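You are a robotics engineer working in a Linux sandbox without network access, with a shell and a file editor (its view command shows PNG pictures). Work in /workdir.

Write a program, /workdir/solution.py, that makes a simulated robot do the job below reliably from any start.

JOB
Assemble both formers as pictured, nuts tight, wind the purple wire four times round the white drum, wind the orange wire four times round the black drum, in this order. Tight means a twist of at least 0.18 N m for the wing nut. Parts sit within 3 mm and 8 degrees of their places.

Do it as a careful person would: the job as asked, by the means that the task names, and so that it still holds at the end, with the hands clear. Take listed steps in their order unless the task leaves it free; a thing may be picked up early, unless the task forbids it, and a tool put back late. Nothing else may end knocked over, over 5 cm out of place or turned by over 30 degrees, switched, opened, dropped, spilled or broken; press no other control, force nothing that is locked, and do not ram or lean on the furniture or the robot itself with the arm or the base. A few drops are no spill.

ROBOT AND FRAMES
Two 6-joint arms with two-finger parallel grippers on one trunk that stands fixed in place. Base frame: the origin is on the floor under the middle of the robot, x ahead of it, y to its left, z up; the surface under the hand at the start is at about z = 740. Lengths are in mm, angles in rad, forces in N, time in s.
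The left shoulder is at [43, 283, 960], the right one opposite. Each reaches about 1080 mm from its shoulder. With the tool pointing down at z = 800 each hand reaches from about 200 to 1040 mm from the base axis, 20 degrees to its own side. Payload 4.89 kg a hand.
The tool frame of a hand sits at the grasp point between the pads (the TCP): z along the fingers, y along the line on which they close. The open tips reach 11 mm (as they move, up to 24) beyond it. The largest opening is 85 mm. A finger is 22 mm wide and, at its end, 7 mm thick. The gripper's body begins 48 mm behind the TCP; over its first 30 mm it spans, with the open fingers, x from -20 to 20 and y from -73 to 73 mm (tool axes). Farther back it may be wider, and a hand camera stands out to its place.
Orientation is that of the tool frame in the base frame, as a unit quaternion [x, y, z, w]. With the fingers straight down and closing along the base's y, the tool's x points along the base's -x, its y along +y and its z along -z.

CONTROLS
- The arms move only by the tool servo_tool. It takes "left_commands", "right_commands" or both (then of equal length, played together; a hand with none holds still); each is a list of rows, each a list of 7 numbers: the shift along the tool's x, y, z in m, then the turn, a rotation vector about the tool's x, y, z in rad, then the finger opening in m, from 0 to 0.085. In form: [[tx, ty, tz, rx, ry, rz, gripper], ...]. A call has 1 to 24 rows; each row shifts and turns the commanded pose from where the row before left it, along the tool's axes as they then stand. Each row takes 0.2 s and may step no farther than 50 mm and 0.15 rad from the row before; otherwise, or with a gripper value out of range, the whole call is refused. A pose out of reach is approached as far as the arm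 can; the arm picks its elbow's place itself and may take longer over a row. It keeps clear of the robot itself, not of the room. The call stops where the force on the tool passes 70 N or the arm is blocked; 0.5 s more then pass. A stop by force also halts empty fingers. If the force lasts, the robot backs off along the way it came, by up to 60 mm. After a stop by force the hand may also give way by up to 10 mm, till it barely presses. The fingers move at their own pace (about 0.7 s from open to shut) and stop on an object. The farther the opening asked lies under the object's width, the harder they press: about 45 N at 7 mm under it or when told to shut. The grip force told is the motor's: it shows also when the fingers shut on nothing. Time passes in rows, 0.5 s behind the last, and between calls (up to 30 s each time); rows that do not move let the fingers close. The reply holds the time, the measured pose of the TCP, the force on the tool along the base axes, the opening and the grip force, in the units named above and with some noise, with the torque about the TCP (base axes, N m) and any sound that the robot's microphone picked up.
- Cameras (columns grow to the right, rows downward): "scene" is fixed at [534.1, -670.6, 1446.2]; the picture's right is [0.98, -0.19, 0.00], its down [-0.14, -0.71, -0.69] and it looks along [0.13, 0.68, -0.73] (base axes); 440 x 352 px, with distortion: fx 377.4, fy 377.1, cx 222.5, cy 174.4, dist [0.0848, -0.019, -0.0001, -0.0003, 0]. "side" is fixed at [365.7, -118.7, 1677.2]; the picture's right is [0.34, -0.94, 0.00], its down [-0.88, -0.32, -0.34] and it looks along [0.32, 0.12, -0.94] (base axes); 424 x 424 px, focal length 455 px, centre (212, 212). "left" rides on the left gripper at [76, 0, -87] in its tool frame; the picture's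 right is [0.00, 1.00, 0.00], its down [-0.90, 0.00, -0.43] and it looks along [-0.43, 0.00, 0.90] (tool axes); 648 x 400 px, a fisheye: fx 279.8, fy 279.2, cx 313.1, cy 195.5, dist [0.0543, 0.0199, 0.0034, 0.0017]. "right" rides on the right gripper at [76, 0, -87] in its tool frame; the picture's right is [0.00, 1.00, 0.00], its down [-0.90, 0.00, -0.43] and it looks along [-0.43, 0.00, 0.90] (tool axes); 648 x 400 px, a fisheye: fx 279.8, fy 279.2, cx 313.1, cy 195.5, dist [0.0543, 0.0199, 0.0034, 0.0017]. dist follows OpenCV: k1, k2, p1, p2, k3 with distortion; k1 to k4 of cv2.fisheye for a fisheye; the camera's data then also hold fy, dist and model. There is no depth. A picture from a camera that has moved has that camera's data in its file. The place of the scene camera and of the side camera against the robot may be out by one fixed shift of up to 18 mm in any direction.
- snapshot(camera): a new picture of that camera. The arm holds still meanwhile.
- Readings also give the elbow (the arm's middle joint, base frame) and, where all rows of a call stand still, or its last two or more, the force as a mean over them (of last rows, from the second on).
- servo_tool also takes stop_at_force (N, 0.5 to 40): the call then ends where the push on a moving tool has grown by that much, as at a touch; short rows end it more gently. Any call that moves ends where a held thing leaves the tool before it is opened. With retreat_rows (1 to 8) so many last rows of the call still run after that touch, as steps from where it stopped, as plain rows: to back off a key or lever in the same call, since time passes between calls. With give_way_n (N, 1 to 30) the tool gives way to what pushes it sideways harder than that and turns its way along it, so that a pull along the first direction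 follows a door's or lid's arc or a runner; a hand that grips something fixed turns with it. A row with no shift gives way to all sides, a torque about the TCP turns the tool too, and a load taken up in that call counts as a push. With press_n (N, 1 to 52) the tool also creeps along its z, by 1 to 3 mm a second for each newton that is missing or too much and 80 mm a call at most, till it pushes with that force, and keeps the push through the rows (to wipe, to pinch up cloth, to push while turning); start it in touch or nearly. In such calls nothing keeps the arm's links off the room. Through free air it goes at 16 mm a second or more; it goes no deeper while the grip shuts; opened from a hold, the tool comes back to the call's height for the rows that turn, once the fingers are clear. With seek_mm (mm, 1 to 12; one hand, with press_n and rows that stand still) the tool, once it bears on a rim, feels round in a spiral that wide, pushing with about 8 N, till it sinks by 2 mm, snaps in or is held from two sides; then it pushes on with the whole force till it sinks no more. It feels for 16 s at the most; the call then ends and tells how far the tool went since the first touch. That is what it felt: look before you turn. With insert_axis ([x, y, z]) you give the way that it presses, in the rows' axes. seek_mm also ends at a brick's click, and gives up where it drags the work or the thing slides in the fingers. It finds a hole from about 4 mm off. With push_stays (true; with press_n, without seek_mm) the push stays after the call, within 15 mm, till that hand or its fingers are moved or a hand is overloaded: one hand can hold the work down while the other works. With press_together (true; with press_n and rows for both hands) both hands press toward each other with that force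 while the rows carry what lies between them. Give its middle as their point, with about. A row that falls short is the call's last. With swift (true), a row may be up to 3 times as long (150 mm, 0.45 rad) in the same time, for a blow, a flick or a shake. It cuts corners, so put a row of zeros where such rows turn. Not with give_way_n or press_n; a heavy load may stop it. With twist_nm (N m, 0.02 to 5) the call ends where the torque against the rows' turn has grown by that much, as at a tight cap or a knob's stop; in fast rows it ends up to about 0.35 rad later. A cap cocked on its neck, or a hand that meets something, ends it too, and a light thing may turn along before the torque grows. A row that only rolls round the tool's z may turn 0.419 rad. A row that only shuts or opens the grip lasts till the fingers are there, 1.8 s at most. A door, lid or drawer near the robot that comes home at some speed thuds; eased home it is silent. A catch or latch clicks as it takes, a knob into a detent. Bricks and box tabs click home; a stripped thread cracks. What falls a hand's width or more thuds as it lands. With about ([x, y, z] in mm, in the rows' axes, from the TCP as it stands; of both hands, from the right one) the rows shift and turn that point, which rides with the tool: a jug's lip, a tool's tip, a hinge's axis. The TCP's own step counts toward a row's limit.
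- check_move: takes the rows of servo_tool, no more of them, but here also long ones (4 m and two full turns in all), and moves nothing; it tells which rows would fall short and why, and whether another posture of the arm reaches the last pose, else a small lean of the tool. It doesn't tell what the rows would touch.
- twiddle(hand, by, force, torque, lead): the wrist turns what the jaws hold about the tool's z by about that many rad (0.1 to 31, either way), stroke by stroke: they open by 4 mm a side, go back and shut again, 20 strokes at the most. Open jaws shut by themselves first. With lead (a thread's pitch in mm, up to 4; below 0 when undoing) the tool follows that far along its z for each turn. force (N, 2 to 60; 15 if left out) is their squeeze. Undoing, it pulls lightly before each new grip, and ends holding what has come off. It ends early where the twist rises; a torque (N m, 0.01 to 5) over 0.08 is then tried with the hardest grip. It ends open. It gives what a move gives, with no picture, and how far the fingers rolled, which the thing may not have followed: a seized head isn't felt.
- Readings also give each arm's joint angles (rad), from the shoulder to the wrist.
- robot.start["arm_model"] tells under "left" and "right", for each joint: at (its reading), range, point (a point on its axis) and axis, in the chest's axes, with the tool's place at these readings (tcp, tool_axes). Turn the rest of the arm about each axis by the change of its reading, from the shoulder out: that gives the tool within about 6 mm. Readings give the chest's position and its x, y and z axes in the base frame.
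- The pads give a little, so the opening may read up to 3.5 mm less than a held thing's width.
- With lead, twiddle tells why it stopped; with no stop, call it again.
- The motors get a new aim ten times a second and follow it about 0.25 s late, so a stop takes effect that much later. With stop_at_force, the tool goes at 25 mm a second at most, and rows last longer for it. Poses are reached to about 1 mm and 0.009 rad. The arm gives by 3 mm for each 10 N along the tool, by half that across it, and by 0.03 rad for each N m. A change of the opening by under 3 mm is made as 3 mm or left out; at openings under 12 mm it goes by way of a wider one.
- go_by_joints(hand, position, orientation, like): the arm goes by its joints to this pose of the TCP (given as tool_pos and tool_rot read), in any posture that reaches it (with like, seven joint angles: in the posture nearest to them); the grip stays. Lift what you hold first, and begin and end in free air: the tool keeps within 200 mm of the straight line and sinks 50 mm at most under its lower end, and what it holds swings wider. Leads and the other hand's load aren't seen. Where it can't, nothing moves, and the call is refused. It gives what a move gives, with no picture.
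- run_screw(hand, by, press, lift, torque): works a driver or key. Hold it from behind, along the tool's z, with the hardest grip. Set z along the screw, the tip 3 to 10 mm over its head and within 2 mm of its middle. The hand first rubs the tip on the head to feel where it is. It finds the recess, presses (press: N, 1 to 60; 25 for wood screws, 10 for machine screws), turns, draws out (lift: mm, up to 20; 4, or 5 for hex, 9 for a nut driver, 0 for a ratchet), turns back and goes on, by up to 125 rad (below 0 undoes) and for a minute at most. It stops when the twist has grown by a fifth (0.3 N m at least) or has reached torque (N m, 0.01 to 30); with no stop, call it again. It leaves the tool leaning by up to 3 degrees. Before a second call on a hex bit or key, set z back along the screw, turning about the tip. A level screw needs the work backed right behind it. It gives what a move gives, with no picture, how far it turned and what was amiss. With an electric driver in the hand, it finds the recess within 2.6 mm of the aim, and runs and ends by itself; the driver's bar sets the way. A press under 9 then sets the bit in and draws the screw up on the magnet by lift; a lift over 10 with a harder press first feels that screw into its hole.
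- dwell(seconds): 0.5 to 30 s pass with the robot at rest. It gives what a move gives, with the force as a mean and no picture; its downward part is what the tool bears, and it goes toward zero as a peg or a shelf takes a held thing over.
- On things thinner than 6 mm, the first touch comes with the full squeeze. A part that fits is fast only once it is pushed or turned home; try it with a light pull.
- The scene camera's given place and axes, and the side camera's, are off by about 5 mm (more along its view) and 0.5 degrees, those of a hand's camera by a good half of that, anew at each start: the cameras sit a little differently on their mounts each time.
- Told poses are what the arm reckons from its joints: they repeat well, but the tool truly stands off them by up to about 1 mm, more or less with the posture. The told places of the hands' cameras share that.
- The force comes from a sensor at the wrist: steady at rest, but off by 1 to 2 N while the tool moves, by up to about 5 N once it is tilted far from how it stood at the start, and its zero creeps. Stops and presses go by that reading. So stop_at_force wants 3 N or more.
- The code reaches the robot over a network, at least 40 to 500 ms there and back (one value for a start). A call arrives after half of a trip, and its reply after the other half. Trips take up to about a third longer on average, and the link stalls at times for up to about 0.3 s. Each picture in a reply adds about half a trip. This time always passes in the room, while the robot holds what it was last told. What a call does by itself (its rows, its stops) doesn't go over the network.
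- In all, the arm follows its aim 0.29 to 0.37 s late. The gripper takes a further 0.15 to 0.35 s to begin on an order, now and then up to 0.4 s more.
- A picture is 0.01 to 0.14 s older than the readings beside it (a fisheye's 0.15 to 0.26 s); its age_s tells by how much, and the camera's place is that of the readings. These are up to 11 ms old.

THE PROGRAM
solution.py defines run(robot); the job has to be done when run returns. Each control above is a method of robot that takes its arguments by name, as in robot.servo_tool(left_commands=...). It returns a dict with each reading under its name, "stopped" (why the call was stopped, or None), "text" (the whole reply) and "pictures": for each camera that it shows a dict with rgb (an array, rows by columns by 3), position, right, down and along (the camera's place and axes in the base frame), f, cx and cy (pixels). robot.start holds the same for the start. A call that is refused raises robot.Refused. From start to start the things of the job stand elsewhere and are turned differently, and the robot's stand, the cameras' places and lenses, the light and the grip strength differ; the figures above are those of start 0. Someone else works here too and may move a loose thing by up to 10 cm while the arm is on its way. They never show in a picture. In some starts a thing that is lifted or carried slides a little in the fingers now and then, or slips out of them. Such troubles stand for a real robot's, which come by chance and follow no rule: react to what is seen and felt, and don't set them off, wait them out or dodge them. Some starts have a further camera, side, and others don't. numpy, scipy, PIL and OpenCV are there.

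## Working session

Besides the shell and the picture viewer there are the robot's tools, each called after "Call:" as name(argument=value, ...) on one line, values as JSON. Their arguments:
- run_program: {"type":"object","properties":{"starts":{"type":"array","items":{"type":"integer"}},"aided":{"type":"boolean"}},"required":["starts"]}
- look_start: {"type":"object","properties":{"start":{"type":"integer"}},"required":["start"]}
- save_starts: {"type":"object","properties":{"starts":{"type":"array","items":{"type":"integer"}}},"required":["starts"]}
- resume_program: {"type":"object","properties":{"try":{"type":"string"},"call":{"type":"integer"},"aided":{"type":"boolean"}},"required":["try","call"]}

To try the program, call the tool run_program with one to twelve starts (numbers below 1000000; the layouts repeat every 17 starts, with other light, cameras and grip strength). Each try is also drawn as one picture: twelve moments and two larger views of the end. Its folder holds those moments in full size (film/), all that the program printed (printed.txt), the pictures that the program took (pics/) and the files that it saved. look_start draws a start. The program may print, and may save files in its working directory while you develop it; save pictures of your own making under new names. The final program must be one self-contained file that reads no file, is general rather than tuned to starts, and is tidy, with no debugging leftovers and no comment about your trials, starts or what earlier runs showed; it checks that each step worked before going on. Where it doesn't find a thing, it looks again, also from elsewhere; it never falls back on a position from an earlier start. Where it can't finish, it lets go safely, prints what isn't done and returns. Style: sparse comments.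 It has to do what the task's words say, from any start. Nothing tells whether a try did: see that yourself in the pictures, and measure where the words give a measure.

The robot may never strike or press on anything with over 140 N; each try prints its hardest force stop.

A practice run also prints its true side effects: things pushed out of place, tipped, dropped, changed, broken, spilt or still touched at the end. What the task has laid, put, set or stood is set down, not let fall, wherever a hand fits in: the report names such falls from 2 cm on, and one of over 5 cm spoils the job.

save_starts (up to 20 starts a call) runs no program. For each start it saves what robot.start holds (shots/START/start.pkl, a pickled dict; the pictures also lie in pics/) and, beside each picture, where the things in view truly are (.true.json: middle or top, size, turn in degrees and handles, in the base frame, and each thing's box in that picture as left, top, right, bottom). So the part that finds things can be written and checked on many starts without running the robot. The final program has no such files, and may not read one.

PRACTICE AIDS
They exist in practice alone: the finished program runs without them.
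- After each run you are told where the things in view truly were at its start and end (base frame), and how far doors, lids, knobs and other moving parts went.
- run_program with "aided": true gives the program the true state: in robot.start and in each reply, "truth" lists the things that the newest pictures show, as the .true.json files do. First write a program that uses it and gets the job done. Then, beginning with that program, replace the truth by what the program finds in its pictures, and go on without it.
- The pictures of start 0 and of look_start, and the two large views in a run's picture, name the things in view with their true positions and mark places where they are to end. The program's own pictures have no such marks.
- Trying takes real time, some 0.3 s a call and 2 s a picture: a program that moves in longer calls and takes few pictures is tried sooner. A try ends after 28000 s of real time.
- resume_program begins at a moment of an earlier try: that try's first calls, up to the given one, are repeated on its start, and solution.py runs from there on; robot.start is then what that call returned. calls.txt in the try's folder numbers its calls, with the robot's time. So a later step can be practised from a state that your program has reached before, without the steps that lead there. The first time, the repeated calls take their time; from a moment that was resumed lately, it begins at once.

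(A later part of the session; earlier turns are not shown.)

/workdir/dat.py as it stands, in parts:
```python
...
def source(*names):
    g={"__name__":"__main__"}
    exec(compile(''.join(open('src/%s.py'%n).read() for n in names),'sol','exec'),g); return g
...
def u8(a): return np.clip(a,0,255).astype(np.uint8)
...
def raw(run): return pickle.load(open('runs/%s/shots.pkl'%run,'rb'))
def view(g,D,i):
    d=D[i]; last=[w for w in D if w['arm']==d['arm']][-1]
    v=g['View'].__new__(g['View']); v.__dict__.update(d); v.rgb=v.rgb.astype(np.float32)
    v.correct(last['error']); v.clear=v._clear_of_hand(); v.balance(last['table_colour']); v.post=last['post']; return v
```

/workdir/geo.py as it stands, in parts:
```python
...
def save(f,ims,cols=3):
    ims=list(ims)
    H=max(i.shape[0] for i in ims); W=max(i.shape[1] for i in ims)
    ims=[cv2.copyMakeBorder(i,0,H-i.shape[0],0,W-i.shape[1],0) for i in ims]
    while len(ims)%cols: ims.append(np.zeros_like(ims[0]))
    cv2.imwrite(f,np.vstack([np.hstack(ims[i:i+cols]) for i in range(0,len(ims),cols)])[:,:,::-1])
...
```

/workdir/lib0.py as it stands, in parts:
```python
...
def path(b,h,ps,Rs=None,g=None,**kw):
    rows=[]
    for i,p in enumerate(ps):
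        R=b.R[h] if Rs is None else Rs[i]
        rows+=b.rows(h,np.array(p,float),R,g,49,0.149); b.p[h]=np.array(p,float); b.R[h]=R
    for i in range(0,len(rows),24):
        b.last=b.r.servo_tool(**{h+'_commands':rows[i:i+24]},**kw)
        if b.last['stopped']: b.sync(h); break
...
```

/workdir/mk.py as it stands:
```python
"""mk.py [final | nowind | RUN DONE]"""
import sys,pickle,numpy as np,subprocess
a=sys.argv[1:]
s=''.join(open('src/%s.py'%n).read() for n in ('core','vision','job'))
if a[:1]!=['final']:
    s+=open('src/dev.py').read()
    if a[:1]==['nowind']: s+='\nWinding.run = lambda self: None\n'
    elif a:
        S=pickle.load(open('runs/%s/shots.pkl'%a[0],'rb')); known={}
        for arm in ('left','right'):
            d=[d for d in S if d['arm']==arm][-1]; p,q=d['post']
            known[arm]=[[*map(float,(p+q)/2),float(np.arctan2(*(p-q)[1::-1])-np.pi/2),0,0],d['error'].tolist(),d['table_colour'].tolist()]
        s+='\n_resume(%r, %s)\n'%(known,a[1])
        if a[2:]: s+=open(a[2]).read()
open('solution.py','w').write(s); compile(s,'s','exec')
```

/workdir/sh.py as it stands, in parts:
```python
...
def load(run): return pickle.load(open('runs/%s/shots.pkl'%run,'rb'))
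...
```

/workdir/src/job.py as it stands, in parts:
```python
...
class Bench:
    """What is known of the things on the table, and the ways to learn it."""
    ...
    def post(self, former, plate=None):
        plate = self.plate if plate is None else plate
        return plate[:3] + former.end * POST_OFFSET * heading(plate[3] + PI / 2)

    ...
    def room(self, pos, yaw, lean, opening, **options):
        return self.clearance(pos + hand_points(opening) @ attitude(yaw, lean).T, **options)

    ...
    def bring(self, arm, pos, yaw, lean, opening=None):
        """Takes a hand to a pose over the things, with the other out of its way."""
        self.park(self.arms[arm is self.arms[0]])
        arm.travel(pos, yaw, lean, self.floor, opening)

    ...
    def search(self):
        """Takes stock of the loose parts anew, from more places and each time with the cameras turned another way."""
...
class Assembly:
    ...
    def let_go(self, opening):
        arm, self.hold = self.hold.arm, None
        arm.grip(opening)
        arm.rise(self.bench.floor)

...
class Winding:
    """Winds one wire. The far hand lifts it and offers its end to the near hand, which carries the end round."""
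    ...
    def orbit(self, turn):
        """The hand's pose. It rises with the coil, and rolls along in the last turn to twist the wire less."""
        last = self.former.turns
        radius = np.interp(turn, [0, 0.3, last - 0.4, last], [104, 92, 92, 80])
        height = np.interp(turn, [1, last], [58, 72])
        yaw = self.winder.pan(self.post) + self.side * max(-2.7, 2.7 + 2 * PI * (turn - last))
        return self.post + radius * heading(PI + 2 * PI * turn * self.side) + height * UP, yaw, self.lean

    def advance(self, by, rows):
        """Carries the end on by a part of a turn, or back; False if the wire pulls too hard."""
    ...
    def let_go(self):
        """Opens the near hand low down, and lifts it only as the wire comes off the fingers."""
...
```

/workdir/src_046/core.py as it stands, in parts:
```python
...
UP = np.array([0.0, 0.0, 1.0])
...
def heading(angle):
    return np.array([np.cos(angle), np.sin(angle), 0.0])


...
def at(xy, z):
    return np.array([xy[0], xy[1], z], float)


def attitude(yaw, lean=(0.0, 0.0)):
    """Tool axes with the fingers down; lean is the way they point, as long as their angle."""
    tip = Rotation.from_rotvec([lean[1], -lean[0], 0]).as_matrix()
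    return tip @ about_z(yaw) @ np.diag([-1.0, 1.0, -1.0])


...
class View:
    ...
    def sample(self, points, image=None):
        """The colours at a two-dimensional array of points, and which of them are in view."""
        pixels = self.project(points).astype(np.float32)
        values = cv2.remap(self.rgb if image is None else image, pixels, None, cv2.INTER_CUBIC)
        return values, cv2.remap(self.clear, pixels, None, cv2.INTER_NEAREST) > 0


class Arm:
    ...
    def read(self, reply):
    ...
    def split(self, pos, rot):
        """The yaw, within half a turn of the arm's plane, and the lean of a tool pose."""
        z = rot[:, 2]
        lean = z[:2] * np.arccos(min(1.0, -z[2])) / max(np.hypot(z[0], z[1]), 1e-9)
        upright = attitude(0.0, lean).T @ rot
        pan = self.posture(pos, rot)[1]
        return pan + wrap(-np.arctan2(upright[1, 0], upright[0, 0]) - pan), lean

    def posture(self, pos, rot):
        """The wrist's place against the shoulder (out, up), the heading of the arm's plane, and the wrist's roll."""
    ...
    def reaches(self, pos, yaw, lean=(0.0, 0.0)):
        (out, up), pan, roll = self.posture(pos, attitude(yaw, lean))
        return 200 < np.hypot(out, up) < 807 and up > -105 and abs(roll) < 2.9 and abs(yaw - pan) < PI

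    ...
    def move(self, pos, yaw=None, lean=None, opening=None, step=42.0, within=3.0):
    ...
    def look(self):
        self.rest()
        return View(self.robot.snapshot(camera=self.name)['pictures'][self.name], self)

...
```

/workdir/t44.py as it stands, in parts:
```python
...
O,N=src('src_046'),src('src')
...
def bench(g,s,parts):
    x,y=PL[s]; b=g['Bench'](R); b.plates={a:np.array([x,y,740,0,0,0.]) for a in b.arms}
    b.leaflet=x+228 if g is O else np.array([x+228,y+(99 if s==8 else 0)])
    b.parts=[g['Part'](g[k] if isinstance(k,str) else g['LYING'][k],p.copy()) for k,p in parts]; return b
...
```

View /workdir/v/a.png

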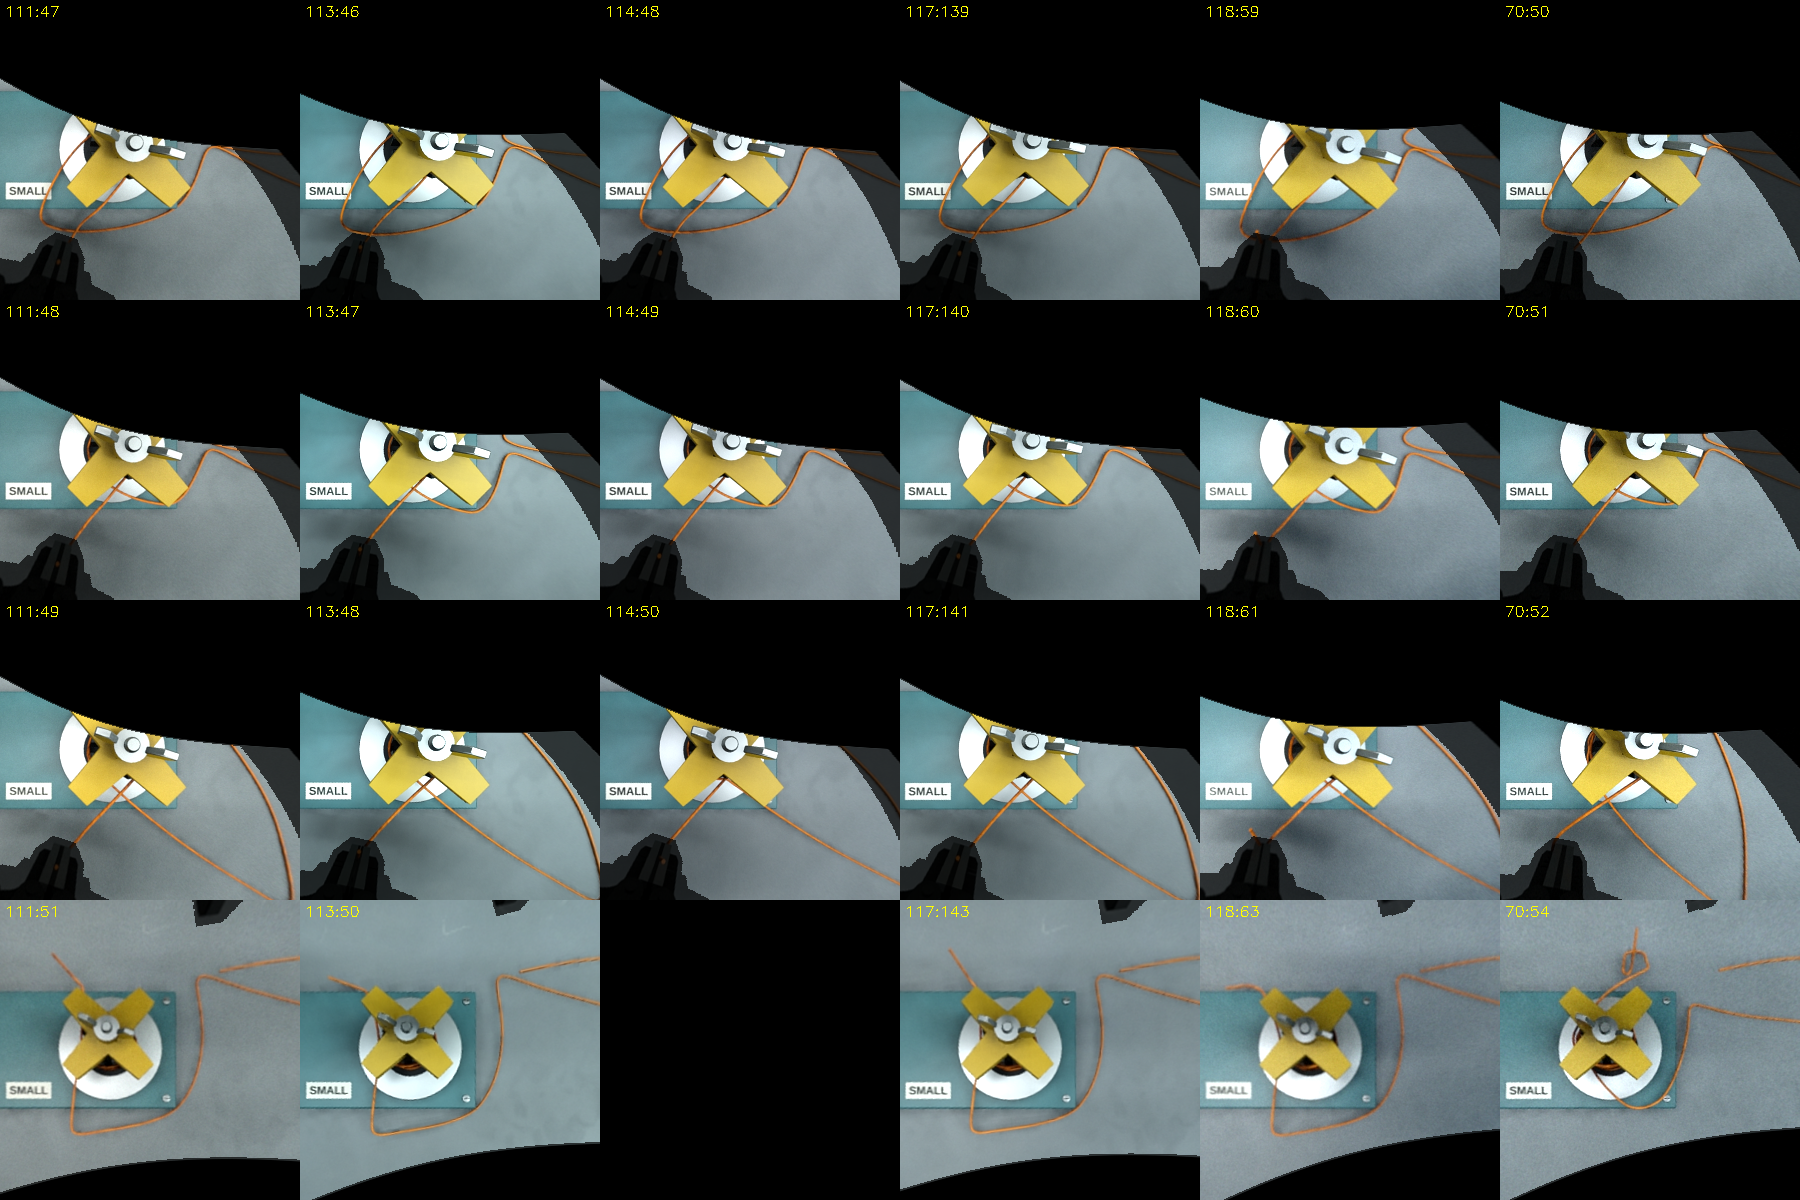

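```bash
cd /workdir && cat > x114.py <<'E'
def _go(self):
    if self.former.wire == 'purple':
        return
    arm = self.winder
    self.lean = np.zeros(2); self.turn = 3.955
    arm.opening = 0.0
    self.advance(-1 / 16, 6)
    self.let_go()
    pan = arm.pan(self.post)
    for yaw in (pan, pan + 1.2, pan + 2.4, pan - 1.3):
        lean = 0.75 * heading(yaw)[:2]
        offset = arm.CAMERA + 170 * np.array([-np.sin(0.3), 0, np.cos(0.3)])
        pos = self.post + 35 * UP - attitude(yaw, lean) @ offset
        ok = arm.reaches(pos, yaw, lean); room = self.bench.room(pos, yaw, lean, 85.0)
        print(np.round(pos), yaw, ok, room)
        if ok and room > 4:
            self.bench.bring(arm, pos, yaw, lean, 85.0)
            arm.look()
Winding.run = _go
E
python mk.py 046_start114 6 x114.py; cat > t47.py <<'E'
from t44 import *
b=bench(N,12,[]); 
for f in b.formers: f.mounted+=[f.drum,N['STAR'],N['NUT']]
w=N['Winding'](b,b.formers[1]); arm=w.winder; pan=arm.pan(w.post)
for dist in (170,200):
 for tilt in (0.6,0.75):
  for yaw in (pan, pan + 1.2, pan + 2.4, pan - 1.3):
    lean = tilt * N['heading'](yaw)[:2]
    offset = arm.CAMERA + dist * np.array([-np.sin(0.3), 0, np.cos(0.3)])
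    pos = w.post + 35 * N['UP'] - N['attitude'](yaw, lean) @ offset
    print(dist,tilt,pos.round(),round(yaw,2),arm.reaches(pos,yaw,lean),round(b.room(pos,yaw,lean,85.)), np.round(arm.posture(pos,N['attitude'](yaw,lean))[0]))
E
python t47.py
```

```text
170 0.6 [ 782. -188.  852.] 0.13 True 18 [527.  35.]
170 0.6 [ 798. -206.  852.] 1.33 True 18 [598.  81.]
170 0.6 [ 820. -197.  852.] 2.53 True 18 [787. 140.]
170 0.6 [ 795. -165.  852.] -1.17 True 18 [668.  87.]
170 0.75 [ 771. -189.  848.] 0.13 True 19 [497.  -3.]
170 0.75 [ 795. -217.  848.] 1.33 True 19 [585.  55.]
170 0.75 [ 830. -204.  848.] 2.53 False 19 [824. 126.]
170 0.75 [ 790. -155.  848.] -1.17 True 19 [673.  63.]
200 0.6 [ 759. -191.  870.] 0.13 True 33 [504.  54.]
200 0.6 [ 792. -229.  870.] 1.33 True 33 [590. 101.]
200 0.6 [ 840. -211.  870.] 2.53 False 33 [804. 159.]
200 0.6 [ 785. -144.  870.] -1.17 True 33 [671. 108.]
200 0.75 [ 745. -193.  863.] 0.13 True 34 [471.  12.]
200 0.75 [ 789. -242.  863.] 1.33 True 34 [578.  73.]
200 0.75 [ 851. -218.  863.] 2.53 False 34 [844. 141.]
200 0.75 [ 780. -131.  863.] -1.17 True 34 [678.  81.]
```

Call:
resume_program(try="046_start114", call=522)

```text
start 114: the program ran to its end; ended at 1223 s after 22 calls; force stops 0; side effects: none; picture: runs/049_start114/film.png
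truly, at the start (base frame, mm): white drum middle [943.0, -32.0, 762.0], turned -24.0 degrees; keeper star middle [937.0, 215.0, 744.0], turned 170.0 degrees; black drum middle [883.0, 75.0, 762.0], turned -163.0 degrees; keeper star middle [928.0, -227.0, 744.0], turned -46.0 degrees; wing nut middle [700.0, -11.0, 750.0], turned -51.0 degrees; wing nut middle [684.0, -100.0, 750.0], turned -70.0 degrees; purple wire middle [759.0, 235.0, 741.0]; orange wire middle [762.0, -383.0, 741.0]
truly, at the end (base frame, mm): white drum middle [803.0, 34.0, 776.0], turned 0.0 degrees; keeper star middle [803.0, 34.0, 803.0], turned -180.0 degrees; black drum middle [803.0, -185.0, 776.0], turned 180.0 degrees; keeper star middle [802.0, -185.0, 803.0], turned -90.0 degrees; wing nut middle [803.0, 35.0, 818.0], turned 36.0 degrees; wing nut middle [803.0, -185.0, 818.0], turned 73.0 degrees; purple wire middle [815.0, 98.0, 755.0]; orange wire middle [805.0, -265.0, 750.0]
[ 770. -190.  847.] 0.1325993677136953 True 19.00218963639236
[ 795. -217.  847.] 1.3325993677136951 True 19.00218963639236
[ 829. -204.  847.] 2.5325993677136953 False 19.00218963639236
[ 790. -156.  847.] -1.1674006322863049 True 19.00218963639236
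ended at 1223 s
```

```bash
cd /workdir; cat > t48.py <<'E'
from dat import *
import sys,os
from PIL import Image
g=source('core','vision','job'); ims=[]
for spec in sys.argv[2:]:
    run,idx=spec.split(':'); run=os.path.basename(glob.glob('runs/'+run+'*')[0]); D=raw(run)
    for i in (map(int,idx.split(',')) if idx[0].isdigit() else [i for i,d in enumerate(D) if d['tag'].endswith(idx)]):
        d=D[i]; v=view(g,D,i); post=v.post[d['arm']=='right']; c=post+[0,0,35]
        z=c-v.place; z/=np.linalg.norm(z); x=np.cross(z,[0,0,1]); x/=np.linalg.norm(x); y=np.cross(z,x)
        a=np.arange(-55,55,0.25); P=c+a[None,:,None]*x+a[:,None,None]*y
        im=u8(255*(v.sample(P)[0].clip(0)/255)**0.6).copy(); cv2.putText(im,'%s:%d'%(run,i),(4,16),0,0.5,(255,255,0),1); ims.append(im)
n=int(sys.argv[1])
while len(ims)%n: ims.append(0*ims[0])
Image.fromarray(np.vstack([np.hstack(ims[i:i+n]) for i in range(0,len(ims),n)])).save('v/a.png')
E
python t48.py 4 049:run 046_start111:50 046_start113:49 046_start117:142 046_start118:62
```

```text
(no output)
```

View /workdir/v/a.png

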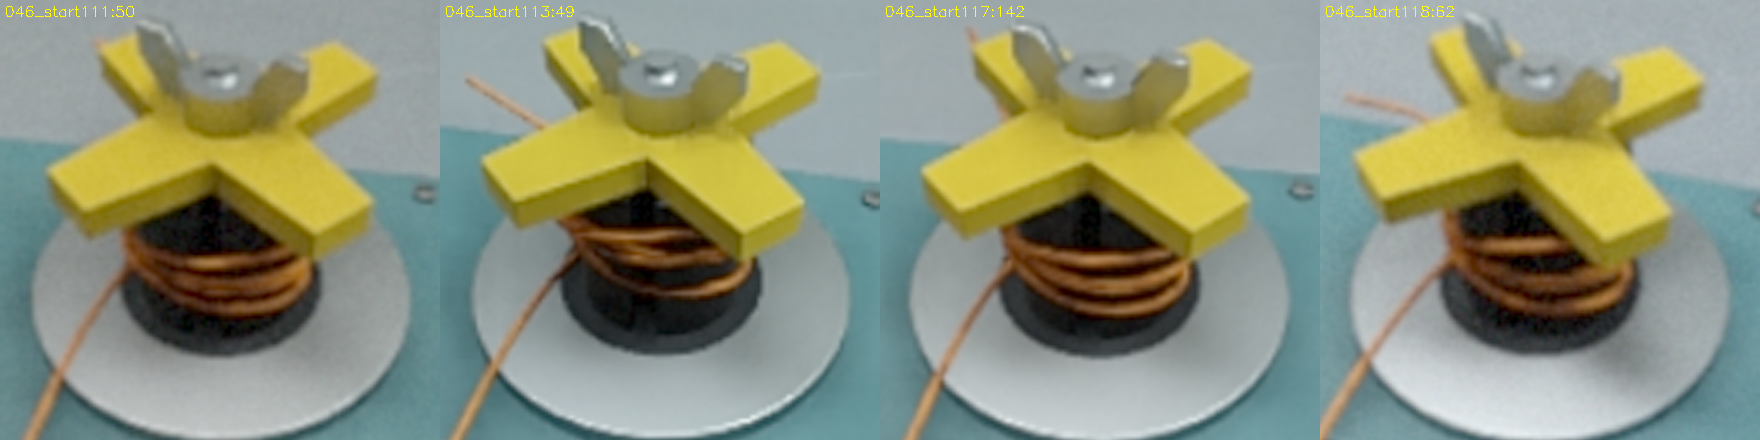

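```bash
cd /workdir && python t48.py 3 049:0,1,2
```

```text
(no output)
```

View /workdir/v/a.png

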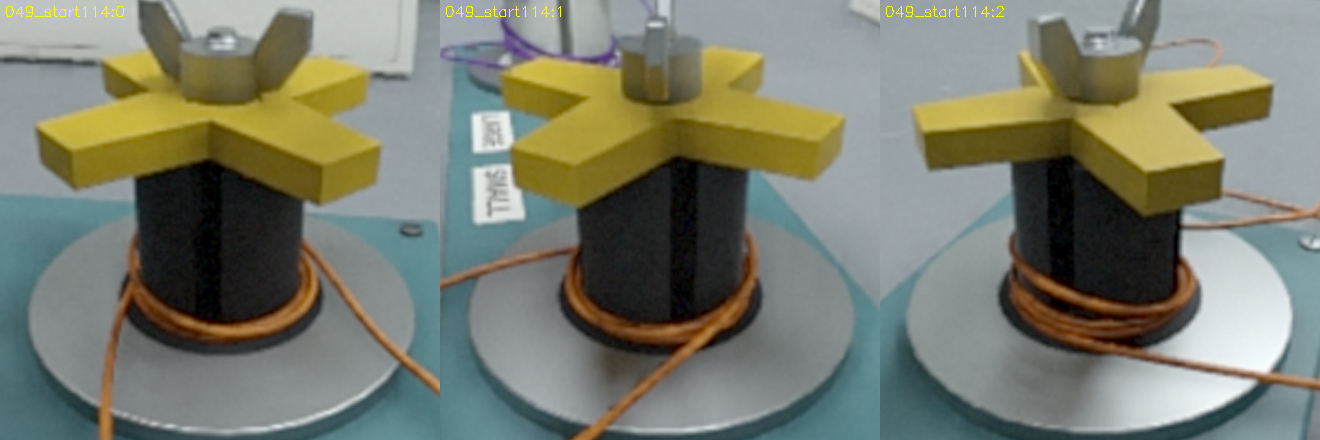

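```bash
cd /workdir && cat > xlib.py <<'E'
_orbit = Winding.orbit
Winding.lift = 0.0
def _orb(self, turn):
    pos, yaw, lean = _orbit(self, turn)
    return pos + self.lift * UP, yaw, lean
Winding.orbit = _orb
def _side(self, turns=(0, 1.2)):
    arm = self.winder
    pan = arm.pan(self.post)
    for yaw in pan + np.array(turns):
        lean = 0.75 * heading(yaw)[:2]
        offset = arm.CAMERA + 170 * np.array([-np.sin(0.3), 0, np.cos(0.3)])
        pos = self.post + 35 * UP - attitude(yaw, lean) @ offset
        self.bench.bring(arm, pos, yaw, lean, 85.0)
        arm.look()
def _F(self):
    return '%.2f:%.0f' % (self.turn, np.linalg.norm(self.winder.force))
E
cat xlib.py > x114.py; cat >> x114.py <<'E'
def _go(self):
    if self.former.wire == 'purple':
        return
    arm = self.winder
    self.lean = np.zeros(2); self.turn = 3.955
    arm.opening = 0.0
    self.advance(-2 / 16, 6)
    self.lift = 28
    arm.move(*self.orbit(self.turn))
    out, n = [], 0
    while self.turn < 4.47 and n < 6:
        ok = self.advance(1 / 16, 8); out.append(_F(self))
        if not ok:
            n += 1; self.advance(-3 / 16, 6); arm.move(*self.orbit(self.turn)); out.append('|')
    print(*out)
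    self.lift = 0
    self.let_go()
    _side(self)
Winding.run = _go
E
python mk.py 046_start114 6 x114.py
```

```text
(no output)
```

Call:
resume_program(try="046_start114", call=522)

```text
start 114: the program ran to its end; ended at 1285 s after 46 calls; force stops 0; side effects: none; picture: runs/050_start114/film.png
truly, at the start (base frame, mm): white drum middle [943.0, -32.0, 762.0], turned -24.0 degrees; keeper star middle [937.0, 215.0, 744.0], turned 170.0 degrees; black drum middle [883.0, 75.0, 762.0], turned -163.0 degrees; keeper star middle [928.0, -227.0, 744.0], turned -46.0 degrees; wing nut middle [700.0, -11.0, 750.0], turned -51.0 degrees; wing nut middle [684.0, -100.0, 750.0], turned -70.0 degrees; purple wire middle [759.0, 235.0, 741.0]; orange wire middle [762.0, -383.0, 741.0]
truly, at the end (base frame, mm): white drum middle [803.0, 34.0, 776.0], turned 0.0 degrees; keeper star middle [803.0, 34.0, 803.0], turned -180.0 degrees; black drum middle [803.0, -185.0, 776.0], turned 180.0 degrees; keeper star middle [802.0, -185.0, 803.0], turned -90.0 degrees; wing nut middle [803.0, 35.0, 818.0], turned 36.0 degrees; wing nut middle [803.0, -185.0, 818.0], turned 73.0 degrees; purple wire middle [815.0, 98.0, 755.0]; orange wire middle [809.0, -266.0, 749.0]
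3.89:22 | 3.77:1 3.83:9 3.89:24 | 3.77:2 3.83:11 3.89:24 | 3.77:1 3.83:11 3.89:23 | 3.77:2 3.83:11 3.89:25 | 3.77:2 3.83:9 3.89:20 |
ended at 1285 s
```

```bash
cd /workdir; python t48.py 2 050:0,1
```

```text
(no output)
```

View /workdir/v/a.png

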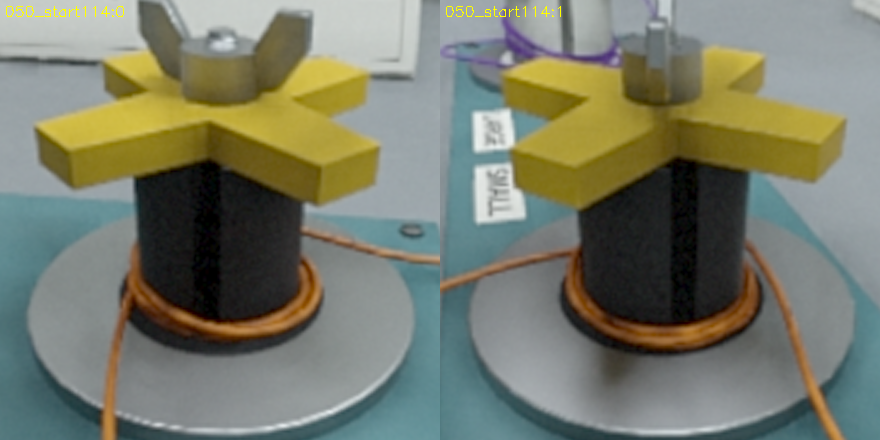

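```bash
cd /workdir && cat > t49.py <<'E'
import re,sys,glob,pickle,numpy as np
which=int(sys.argv[1])
for f in sorted(sum((glob.glob('runs/%s*/log.txt'%p) for p in sys.argv[2:]),[])):
    L=open(f).read().split('\n'); on=False; k=-1; out=[]
    D=pickle.load(open(f.replace('log.txt','shots.pkl'),'rb'))
    if not D: continue
    post=[d for d in D if d['arm']==('right' if which else 'left')]
    if not post: continue
    post=post[-1]['post'][which]; t=0.06
    for l in L:
        if '> carry_round' in l: on=True; t=0.06
        if '> let_go' in l: on=False
        if on and '#' in l and 'servo' in l and (' r ' in l)==bool(which):
            p=np.array(re.search(r'-> \[([^\]]*)\]',l).group(1).split(),float); F=np.array(re.search(r'F \[([^\]]*)\]',l).group(1).split(),float)
            a=(np.arctan2(*(p-post)[1::-1])-np.pi)/2/np.pi*(-1 if which else 1)
            d=(a-t+0.4)%1-0.4; t+=d
            if t>1.9: out.append('|' if d<0 else '%.0f'%np.linalg.norm(F-[0.8*(1 if which else 0),0,-0.4]))
    if out: print(f[5:-8],' '.join(out))
E
python t49.py 1 040 043 044 046; echo; python t49.py 0 040 043 044 046
```

```text
040_start35 1 2 9 4 13 12 9 13 22 | 1 2 2 3 2 3 3 4 2 2 3 3 4 2 2 1 3 3 3 3 2 1 2 1 2 2 3 3 2 2 2 2 2 2
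040_start37 2 1 3 3 3 4 4 4 4 4 3 3 3 3 2 3 3 3 3 4 4 4 4 3 4 4 4 3 3 3 3 4 4 5 6 6 6 5 4 3 3
040_start39 1 2 6 4 9 13 16 16 20 | 3 2 4 3 3 2 0 1 2 2 2 3 3 4 3 3 3 3 3 3 2 3 3 3 2 3 3 4 4 4 4 4 4 2
043_start51 1 1 2 3 7 10 11 12 19 | 2 3 3 4 3 3 3 0 1 1 1 2 3 3 3 3 3 3 2 2 3 2 1 1 1 1 1 2 3 3 2 2 3 2
043_start57 2 5 10 10 9 10 15 9 12 15 24 | 3 3 12 17 23 | 1 2 9 19 | 2 3 4 2 2 2 2 1 1 2 2 2 3 3 3 3 3 3 3 2 2 2 2 2 2 3 1
043_start61 1 2 3 3 3 6 8 9 17 17 18 27 | 3 3 3 3 2 2 1 1 2 2 2 2 2 3 3 2 2 2 1 1 1 1 1 3 2 2 2 2 3 3 2
043_start65 2 5 5 6 9 11 12 11 17 23 | 2 3 3 4 4 4 3 2 2 0 0 1 1 2 2 2 2 2 3 3 3 2 2 1 2 2 1 1 2 2 3 2 3
044_start70 1 3 3 3 4 3 3 4 3 4 3 4 4 4 4 5 5 4 4 4 5 4 5 5 4 4 3 4 3 2 2 3 2 3 3 3 4 4 4 4 4 3 3
044_start81 0 1 2 3 3 8 11 12 20 | 2 3 4 4 4 2 2 2 1 2 2 3 3 3 3 3 3 4 4 4 4 1 2 2 2 1 2 2 2 2 3 3 3 4 4 2
044_start89 1 3 3 2 3 3 3 3 4 4 3 4 4 3 3 4 3 3 3 2 3 3 2 3 3 3 4 4 3 2 2 3 3 2 3 3 4 4 4 4 4 4 2
044_start92 1 2 2 1 3 2 3 3 4 4 5 6 5 4 4 3 2 2 3 2 3 4 5 6 5 6 5 5 4 4 3 3 3 4 2 2 3 2 3 3 4 5 2
046_start111 1 2 2 2 3 3 4 5 10 12 21 | 3 4 3 3 3 3 2 2 2 2 2 2 2 3 2 3 3 2 3 3 2 2 2 2 1 2 2 2 3 2 3 3 2
046_start113 1 1 2 3 4 9 10 17 17 18 15 18 | 2 2 3 3 1 2 1 1 2 3 3 3 4 4 4 3 3 4 3 2 2 2 2 1 2 2 2 2 2 3 3 3
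046_start114 1 2 2 2 5 7 8 17 20 | 2 3 4 6 13 25 | 1 8 13 30 | 20 | 2 10 22 | 1 2 10 15 19 | 3 3 6 14 16 22 | 3 7 16 17 14 20 | 1 3 11 16 18 22 | 13 24 | 2 11 23 | 1 3 14 26 | 14 30
046_start117 1 1 2 2 2 7 10 19 | 1 2 2 3 3 3 4 3 2 2 1 2 2 2 1 2 1 2 3 2 3 3 3 3 2 2 2 1 2 2 2 2 2 3 3 2
046_start118 1 1 2 6 11 15 18 10 15 24 | 3 3 3 3 3 2 2 2 2 2 2 2 3 3 3 3 3 3 4 3 2 2 1 2 2 2 2 2 2 2 2 3 2 2

040_start35 15 16 23 | 2 17 28 | 1 2 17 40 | 9 6 5 5 3 5 5 4 4 4 4 5 5 7 6 8 7 7 7 7 7 8 8 7 7 7 7 6 7 7 7 6 6 7 7 4 |
040_start37 13 19 3 5 6 5 5 5 5 5 2 3 5 6 5 5 5 5 5 6 6 5 5 5 5 6 6 9 8 7 7 7 8 7 7 7 6 6 7 8 6 4 5
040_start39 12 19 2 16 7 9 14 4 4 4 3 1 3 4 6 5 6 8 8 8 6 8 6 6 5 5 4 8 7 6 7 10 9 10 13 13 10 9 6 7 5 3 2
040_start48 6 4 6 7 10 7 5 7 6 7 5 6 7 6 5 5 7 8 9 10 9 8 6 7 9 8 9 8 9 10 9 10 11 12 12 12 11 11 11 7 4
043_start51 4 5 6 7 9 9 9 5 6 8 9 10 10 9 9 6 6 7 8 8 8 9 9 7 5 6 7 7 7 7 7 7 8 7 8 8 8 8 8 8 6
043_start57 4 4 5 6 7 6 5 6 8 8 10 10 10 6 6 6 8 7 9 8 4 5 6 7 6 6 8 7 7 7 7 7 8 9 7 9 8 7 8 8 6
043_start61 4 4 6 5 7 6 7 5 5 5 7 9 10 12 11 10 7 7 7 6 6 6 6 6 6 6 7 8 8 9 10 9 9 9 9 7 6 7 7 7 4
043_start65 11 5 5 6 7 5 5 6 6 6 7 8 9 9 9 8 7 7 7 6 7 7 7 8 7 7 7 7 8 8 8 8 9 5 8 10 8 8 8 9 5
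044_start70 4 4 5 6 7 7 7 5 5 7 8 10 12 10 8 7 6 7 9 8 9 8 9 10 10 9 11 8 7 8 8 8 8 8 7 8 11 11 9 8 7
044_start81 3 4 6 5 6 6 9 6 6 8 9 10 11 10 10 8 6 6 6 6 7 8 7 8 7 6 8 7 9 9 8 7 8 7 7 7 8 9 10 8 8
044_start89 4 4 4 6 7 7 8 8 8 8 8 9 8 6 7 6 5 6 6 6 6 7 8 7 6 6 6 5 6 5 6 6 7 8 9 9 9 7 7 7 7
044_start92 5 5 5 6 7 7 7 7 5 6 8 10 11 12 11 7 6 9 10 10 10 7 8 9 8 9 11 8 8 8 8 8 9 9 8 9 9 8 7 6 5
046_start111 10 6 7 7 8 7 7 6 5 6 8 8 8 9 9 8 9 10 10 10 8 8 5 6 5 7 7 8 9 9 9 9 9 10 10 9 9 6 5 5
046_start113 4 4 5 5 6 6 7 7 9 9 10 10 9 9 9 7 7 6 5 5 5 5 6 7 7 8 7 9 9 8 8 7 7 7 7 7 8 9 7 7
046_start114 5 2 4 4 7 8 8 7 7 7 9 9 9 8 7 6 6 7 7 8 10 11 9 10 9 11 9 5 8 8 7 7 8 8 10 11 12 11 11 9
046_start117 4 4 5 5 6 5 6 5 6 7 14 22 | 2 5 6 6 6 5 5 6 6 6 5 5 5 4 3 3 4 4 5 5 6 5 5 5 6 5 5 6 5 5
046_start118 4 4 5 7 8 6 8 8 10 7 9 8 8 7 6 7 7 7 9 9 10 9 9 9 9 10 8 7 6 6 6 6 7 7 8 8 8 8 9 7
```

```bash
cd /workdir && cat xlib.py > x114.py; cat >> x114.py <<'E'
def _shot(self):
    View_ = self.winder.look()
    print('pic', len(_shots) - 1, _F(self))
def _go(self):
    if self.former.wire == 'purple':
        return
    arm = self.winder
    self.lean = np.zeros(2) + [0.03, 0]; self.turn = 0.06
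    arm.opening = 0.0
    out, n = [], 0
    for by, rows in ((0.5, 16), (0.5, 16), (0.34, 12)):
        self.advance(by, rows)
    _shot(self)
    self.advance(3 / 16, 12); _shot(self)
    while self.turn < 3.6 and n < 4:
        ok = self.advance(1 / 16, 8 if n else 4); out.append(_F(self))
        if abs(self.turn % 1 - 0.5) < 0.13 and self.turn > 2 and (len(out) % 2 or not ok):
            _shot(self)
        if not ok:
            n += 1; self.advance(-2 / 16, 6); out.append('|')
    print(*out)
Winding.run = _go
Bench.park = lambda *a: None
E
python mk.py 046_start114 6 x114.py
```

```text
(no output)
```

Call:
resume_program(try="046_start114", call=438)

```text
start 114: the program ran to its end; ended at 1072 s after 47 calls; force stops 0; side effects: orange wire is still touched; picture: runs/051_start114/film.png
truly, at the start (base frame, mm): white drum middle [943.0, -32.0, 762.0], turned -24.0 degrees; keeper star middle [937.0, 215.0, 744.0], turned 170.0 degrees; black drum middle [883.0, 75.0, 762.0], turned -163.0 degrees; keeper star middle [928.0, -227.0, 744.0], turned -46.0 degrees; wing nut middle [700.0, -11.0, 750.0], turned -51.0 degrees; wing nut middle [684.0, -100.0, 750.0], turned -70.0 degrees; purple wire middle [759.0, 235.0, 741.0]; orange wire middle [762.0, -383.0, 741.0]
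truly, at the end (base frame, mm): white drum middle [803.0, 34.0, 776.0], turned 0.0 degrees; keeper star middle [803.0, 34.0, 803.0], turned -180.0 degrees; black drum middle [803.0, -185.0, 776.0], turned 180.0 degrees; keeper star middle [802.0, -185.0, 803.0], turned -90.0 degrees; wing nut middle [803.0, 35.0, 818.0], turned 36.0 degrees; wing nut middle [803.0, -185.0, 818.0], turned 73.0 degrees; purple wire middle [815.0, 98.0, 755.0]; orange wire middle [806.0, -309.0, 750.0]; former leaflet middle [1130.0, -52.0, 873.0], turned -91.0 degrees
pic 0 1.40:1
pic 1 1.59:1
pic 2 2.40:9
pic 3 2.53:23
pic 4 2.46:0
pic 5 2.59:7
1.65:1 1.71:3 1.78:1 1.84:1 1.90:1 1.96:2 2.03:3 2.09:3 2.15:3 2.21:2 2.28:2 2.34:6 2.40:10 2.46:13 2.53:23 | 2.46:1 2.53:2 2.59:7 2.65:15 2.71:27 | 2.65:2 2.71:8 2.78:22 | 2.71:2 2.78:12 2.84:18 2.90:23 |
ended at 1072 s
```

```bash
cd /workdir; sed -i "s/if d\['tag'\].endswith(idx)\]/if d['tag'].endswith(idx.strip('*'))]/" t48.py; python t48.py 4 '051:*'
```

```text
(no output)
```

View /workdir/v/a.png

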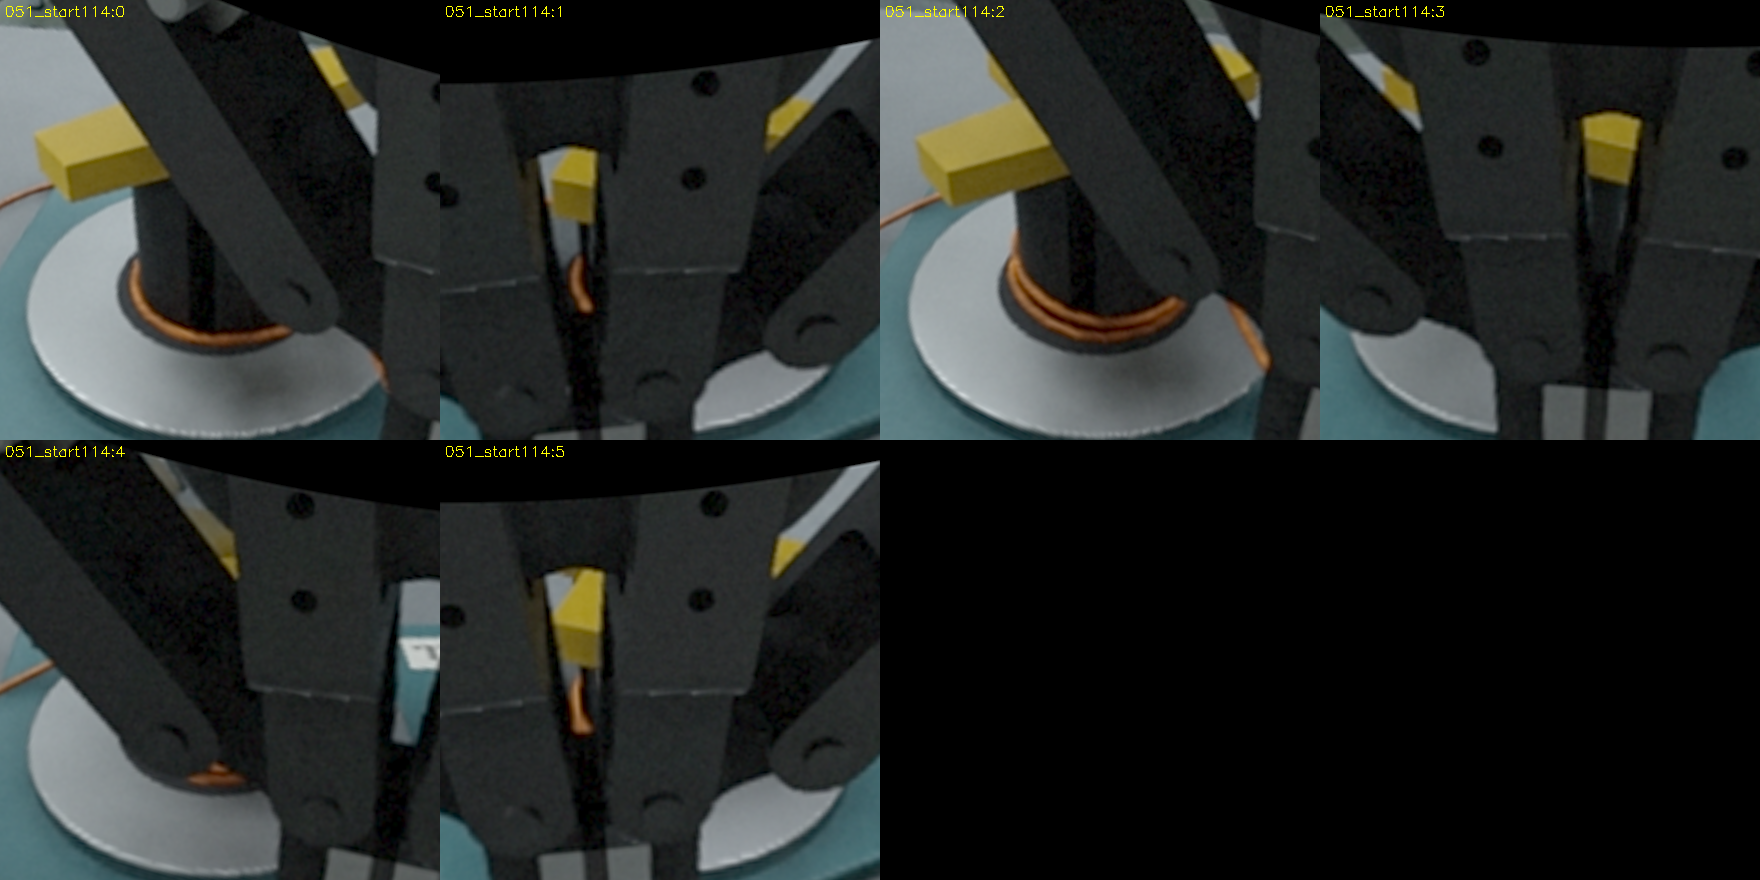

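```bash
cd /workdir && cat > mkx.py <<'E'
import sys,subprocess
open('x114.py','w').write(open('xlib.py').read()+'''
KN, HS, STOP, PICS = %s
def _orb(self, turn):
    pos, yaw, lean = _orbit(self, turn)
    return at(pos, self.post[2] + np.interp(turn, KN, HS)), yaw, lean
Winding.orbit = _orb
def _go(self):
    if self.former.wire == 'purple':
        return
    arm = self.winder
    self.lean = np.zeros(2) + [0.03, 0]; self.turn = 0.06
    arm.opening = 0.0
    out, n, pics = [], 0, list(PICS)
    for by, rows in ((0.5, 16), (0.5, 16), (0.32, 12)):
        self.advance(by, rows)
    while self.turn < STOP and n < 3:
        if pics and self.turn > pics[0] - 0.03:
            pics.pop(0); arm.look()
        ok = self.advance(1 / 16, 8 if n else 4); out.append(_F(self))
        if not ok:
            n += 1; self.advance(-2 / 16, 6); out.append('|')
    print(*out)
    if STOP > 4:
        self.let_go(); _side(self)
Winding.run = _go
Bench.park = lambda *a: None
'''%sys.argv[1])
subprocess.run('python mk.py 046_start114 6 x114.py',shell=True)
E
python mkx.py "[0.06, 1.0, 4.5], [58, 76, 82], 3.45, [1.38, 2.38, 3.38]"
```

```text
(no output)
```

Call:
resume_program(try="046_start114", call=438)

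```text
start 114: the program ran to its end; ended at 1077 s after 46 calls; force stops 0; side effects: orange wire is still touched; picture: runs/052_start114/film.png
truly, at the start (base frame, mm): white drum middle [943.0, -32.0, 762.0], turned -24.0 degrees; keeper star middle [937.0, 215.0, 744.0], turned 170.0 degrees; black drum middle [883.0, 75.0, 762.0], turned -163.0 degrees; keeper star middle [928.0, -227.0, 744.0], turned -46.0 degrees; wing nut middle [700.0, -11.0, 750.0], turned -51.0 degrees; wing nut middle [684.0, -100.0, 750.0], turned -70.0 degrees; purple wire middle [759.0, 235.0, 741.0]; orange wire middle [762.0, -383.0, 741.0]
truly, at the end (base frame, mm): white drum middle [803.0, 34.0, 776.0], turned 0.0 degrees; keeper star middle [803.0, 34.0, 803.0], turned -180.0 degrees; black drum middle [803.0, -185.0, 776.0], turned 180.0 degrees; keeper star middle [802.0, -185.0, 803.0], turned -90.0 degrees; wing nut middle [803.0, 35.0, 818.0], turned 36.0 degrees; wing nut middle [803.0, -185.0, 818.0], turned 73.0 degrees; purple wire middle [815.0, 98.0, 755.0]; orange wire middle [808.0, -270.0, 757.0]; former leaflet middle [1130.0, -52.0, 873.0], turned -91.0 degrees
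1.44:1 1.51:1 1.57:1 1.63:1 1.69:1 1.76:1 1.82:2 1.88:1 1.94:2 2.00:5 2.07:7 2.13:6 2.19:13 2.25:12 2.32:15 2.38:12 2.44:19 | 2.38:0 2.44:2 2.50:2 2.57:2 2.63:3 2.69:3 2.75:3 2.82:3 2.88:3 2.94:3 3.00:3 3.07:2 3.13:2 3.19:2 3.25:1 3.32:1 3.38:1 3.44:2 3.50:2
ended at 1077 s
```

```bash
cd /workdir; python t48.py 3 '052:*'
```

```text
(no output)
```

View /workdir/v/a.png

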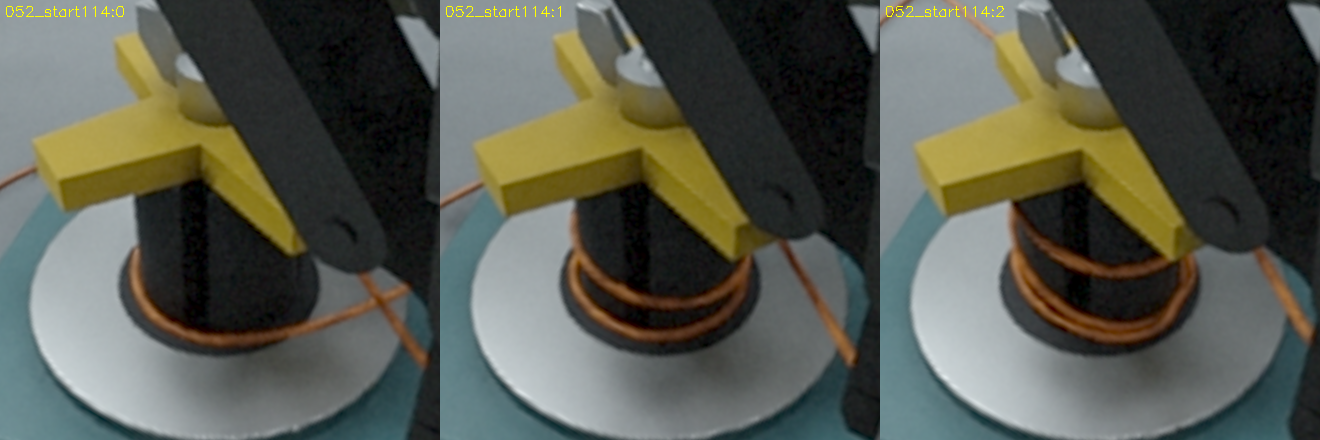

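```bash
cd /workdir && python mkx.py "[0.06, 0.9, 4.5], [58, 76, 81], 4.47, [2.38, 4.38]"
```

```text
(no output)
```

Call:
resume_program(try="046_start114", call=438)

```text
start 114: the program ran to its end; ended at 1148 s after 74 calls; force stops 0; side effects: none; picture: runs/053_start114/film.png
truly, at the start (base frame, mm): white drum middle [943.0, -32.0, 762.0], turned -24.0 degrees; keeper star middle [937.0, 215.0, 744.0], turned 170.0 degrees; black drum middle [883.0, 75.0, 762.0], turned -163.0 degrees; keeper star middle [928.0, -227.0, 744.0], turned -46.0 degrees; wing nut middle [700.0, -11.0, 750.0], turned -51.0 degrees; wing nut middle [684.0, -100.0, 750.0], turned -70.0 degrees; purple wire middle [759.0, 235.0, 741.0]; orange wire middle [762.0, -383.0, 741.0]
truly, at the end (base frame, mm): white drum middle [803.0, 34.0, 776.0], turned 0.0 degrees; keeper star middle [803.0, 34.0, 803.0], turned -180.0 degrees; black drum middle [803.0, -185.0, 776.0], turned 180.0 degrees; keeper star middle [802.0, -185.0, 803.0], turned -90.0 degrees; wing nut middle [803.0, 35.0, 818.0], turned 36.0 degrees; wing nut middle [803.0, -185.0, 818.0], turned 73.0 degrees; purple wire middle [815.0, 98.0, 755.0]; orange wire middle [820.0, -252.0, 756.0]; former leaflet middle [1130.0, -52.0, 873.0], turned -91.0 degrees
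1.44:1 1.51:1 1.57:1 1.63:1 1.69:2 1.76:1 1.82:1 1.88:2 1.94:2 2.00:6 2.07:7 2.13:11 2.19:14 2.25:22 | 2.19:3 2.25:1 2.32:1 2.38:2 2.44:1 2.50:2 2.57:2 2.63:2 2.69:3 2.75:3 2.82:3 2.88:3 2.94:3 3.00:3 3.07:3 3.13:2 3.19:2 3.25:2 3.32:1 3.38:2 3.44:2 3.50:2 3.57:3 3.63:3 3.69:3 3.75:3 3.82:3 3.88:3 3.94:3 4.00:3 4.07:3 4.13:2 4.19:2 4.25:2 4.32:2 4.38:2 4.44:2 4.50:3
ended at 1148 s
```

```bash
cd /workdir; python t48.py 4 '053:*'
```

```text
(no output)
```

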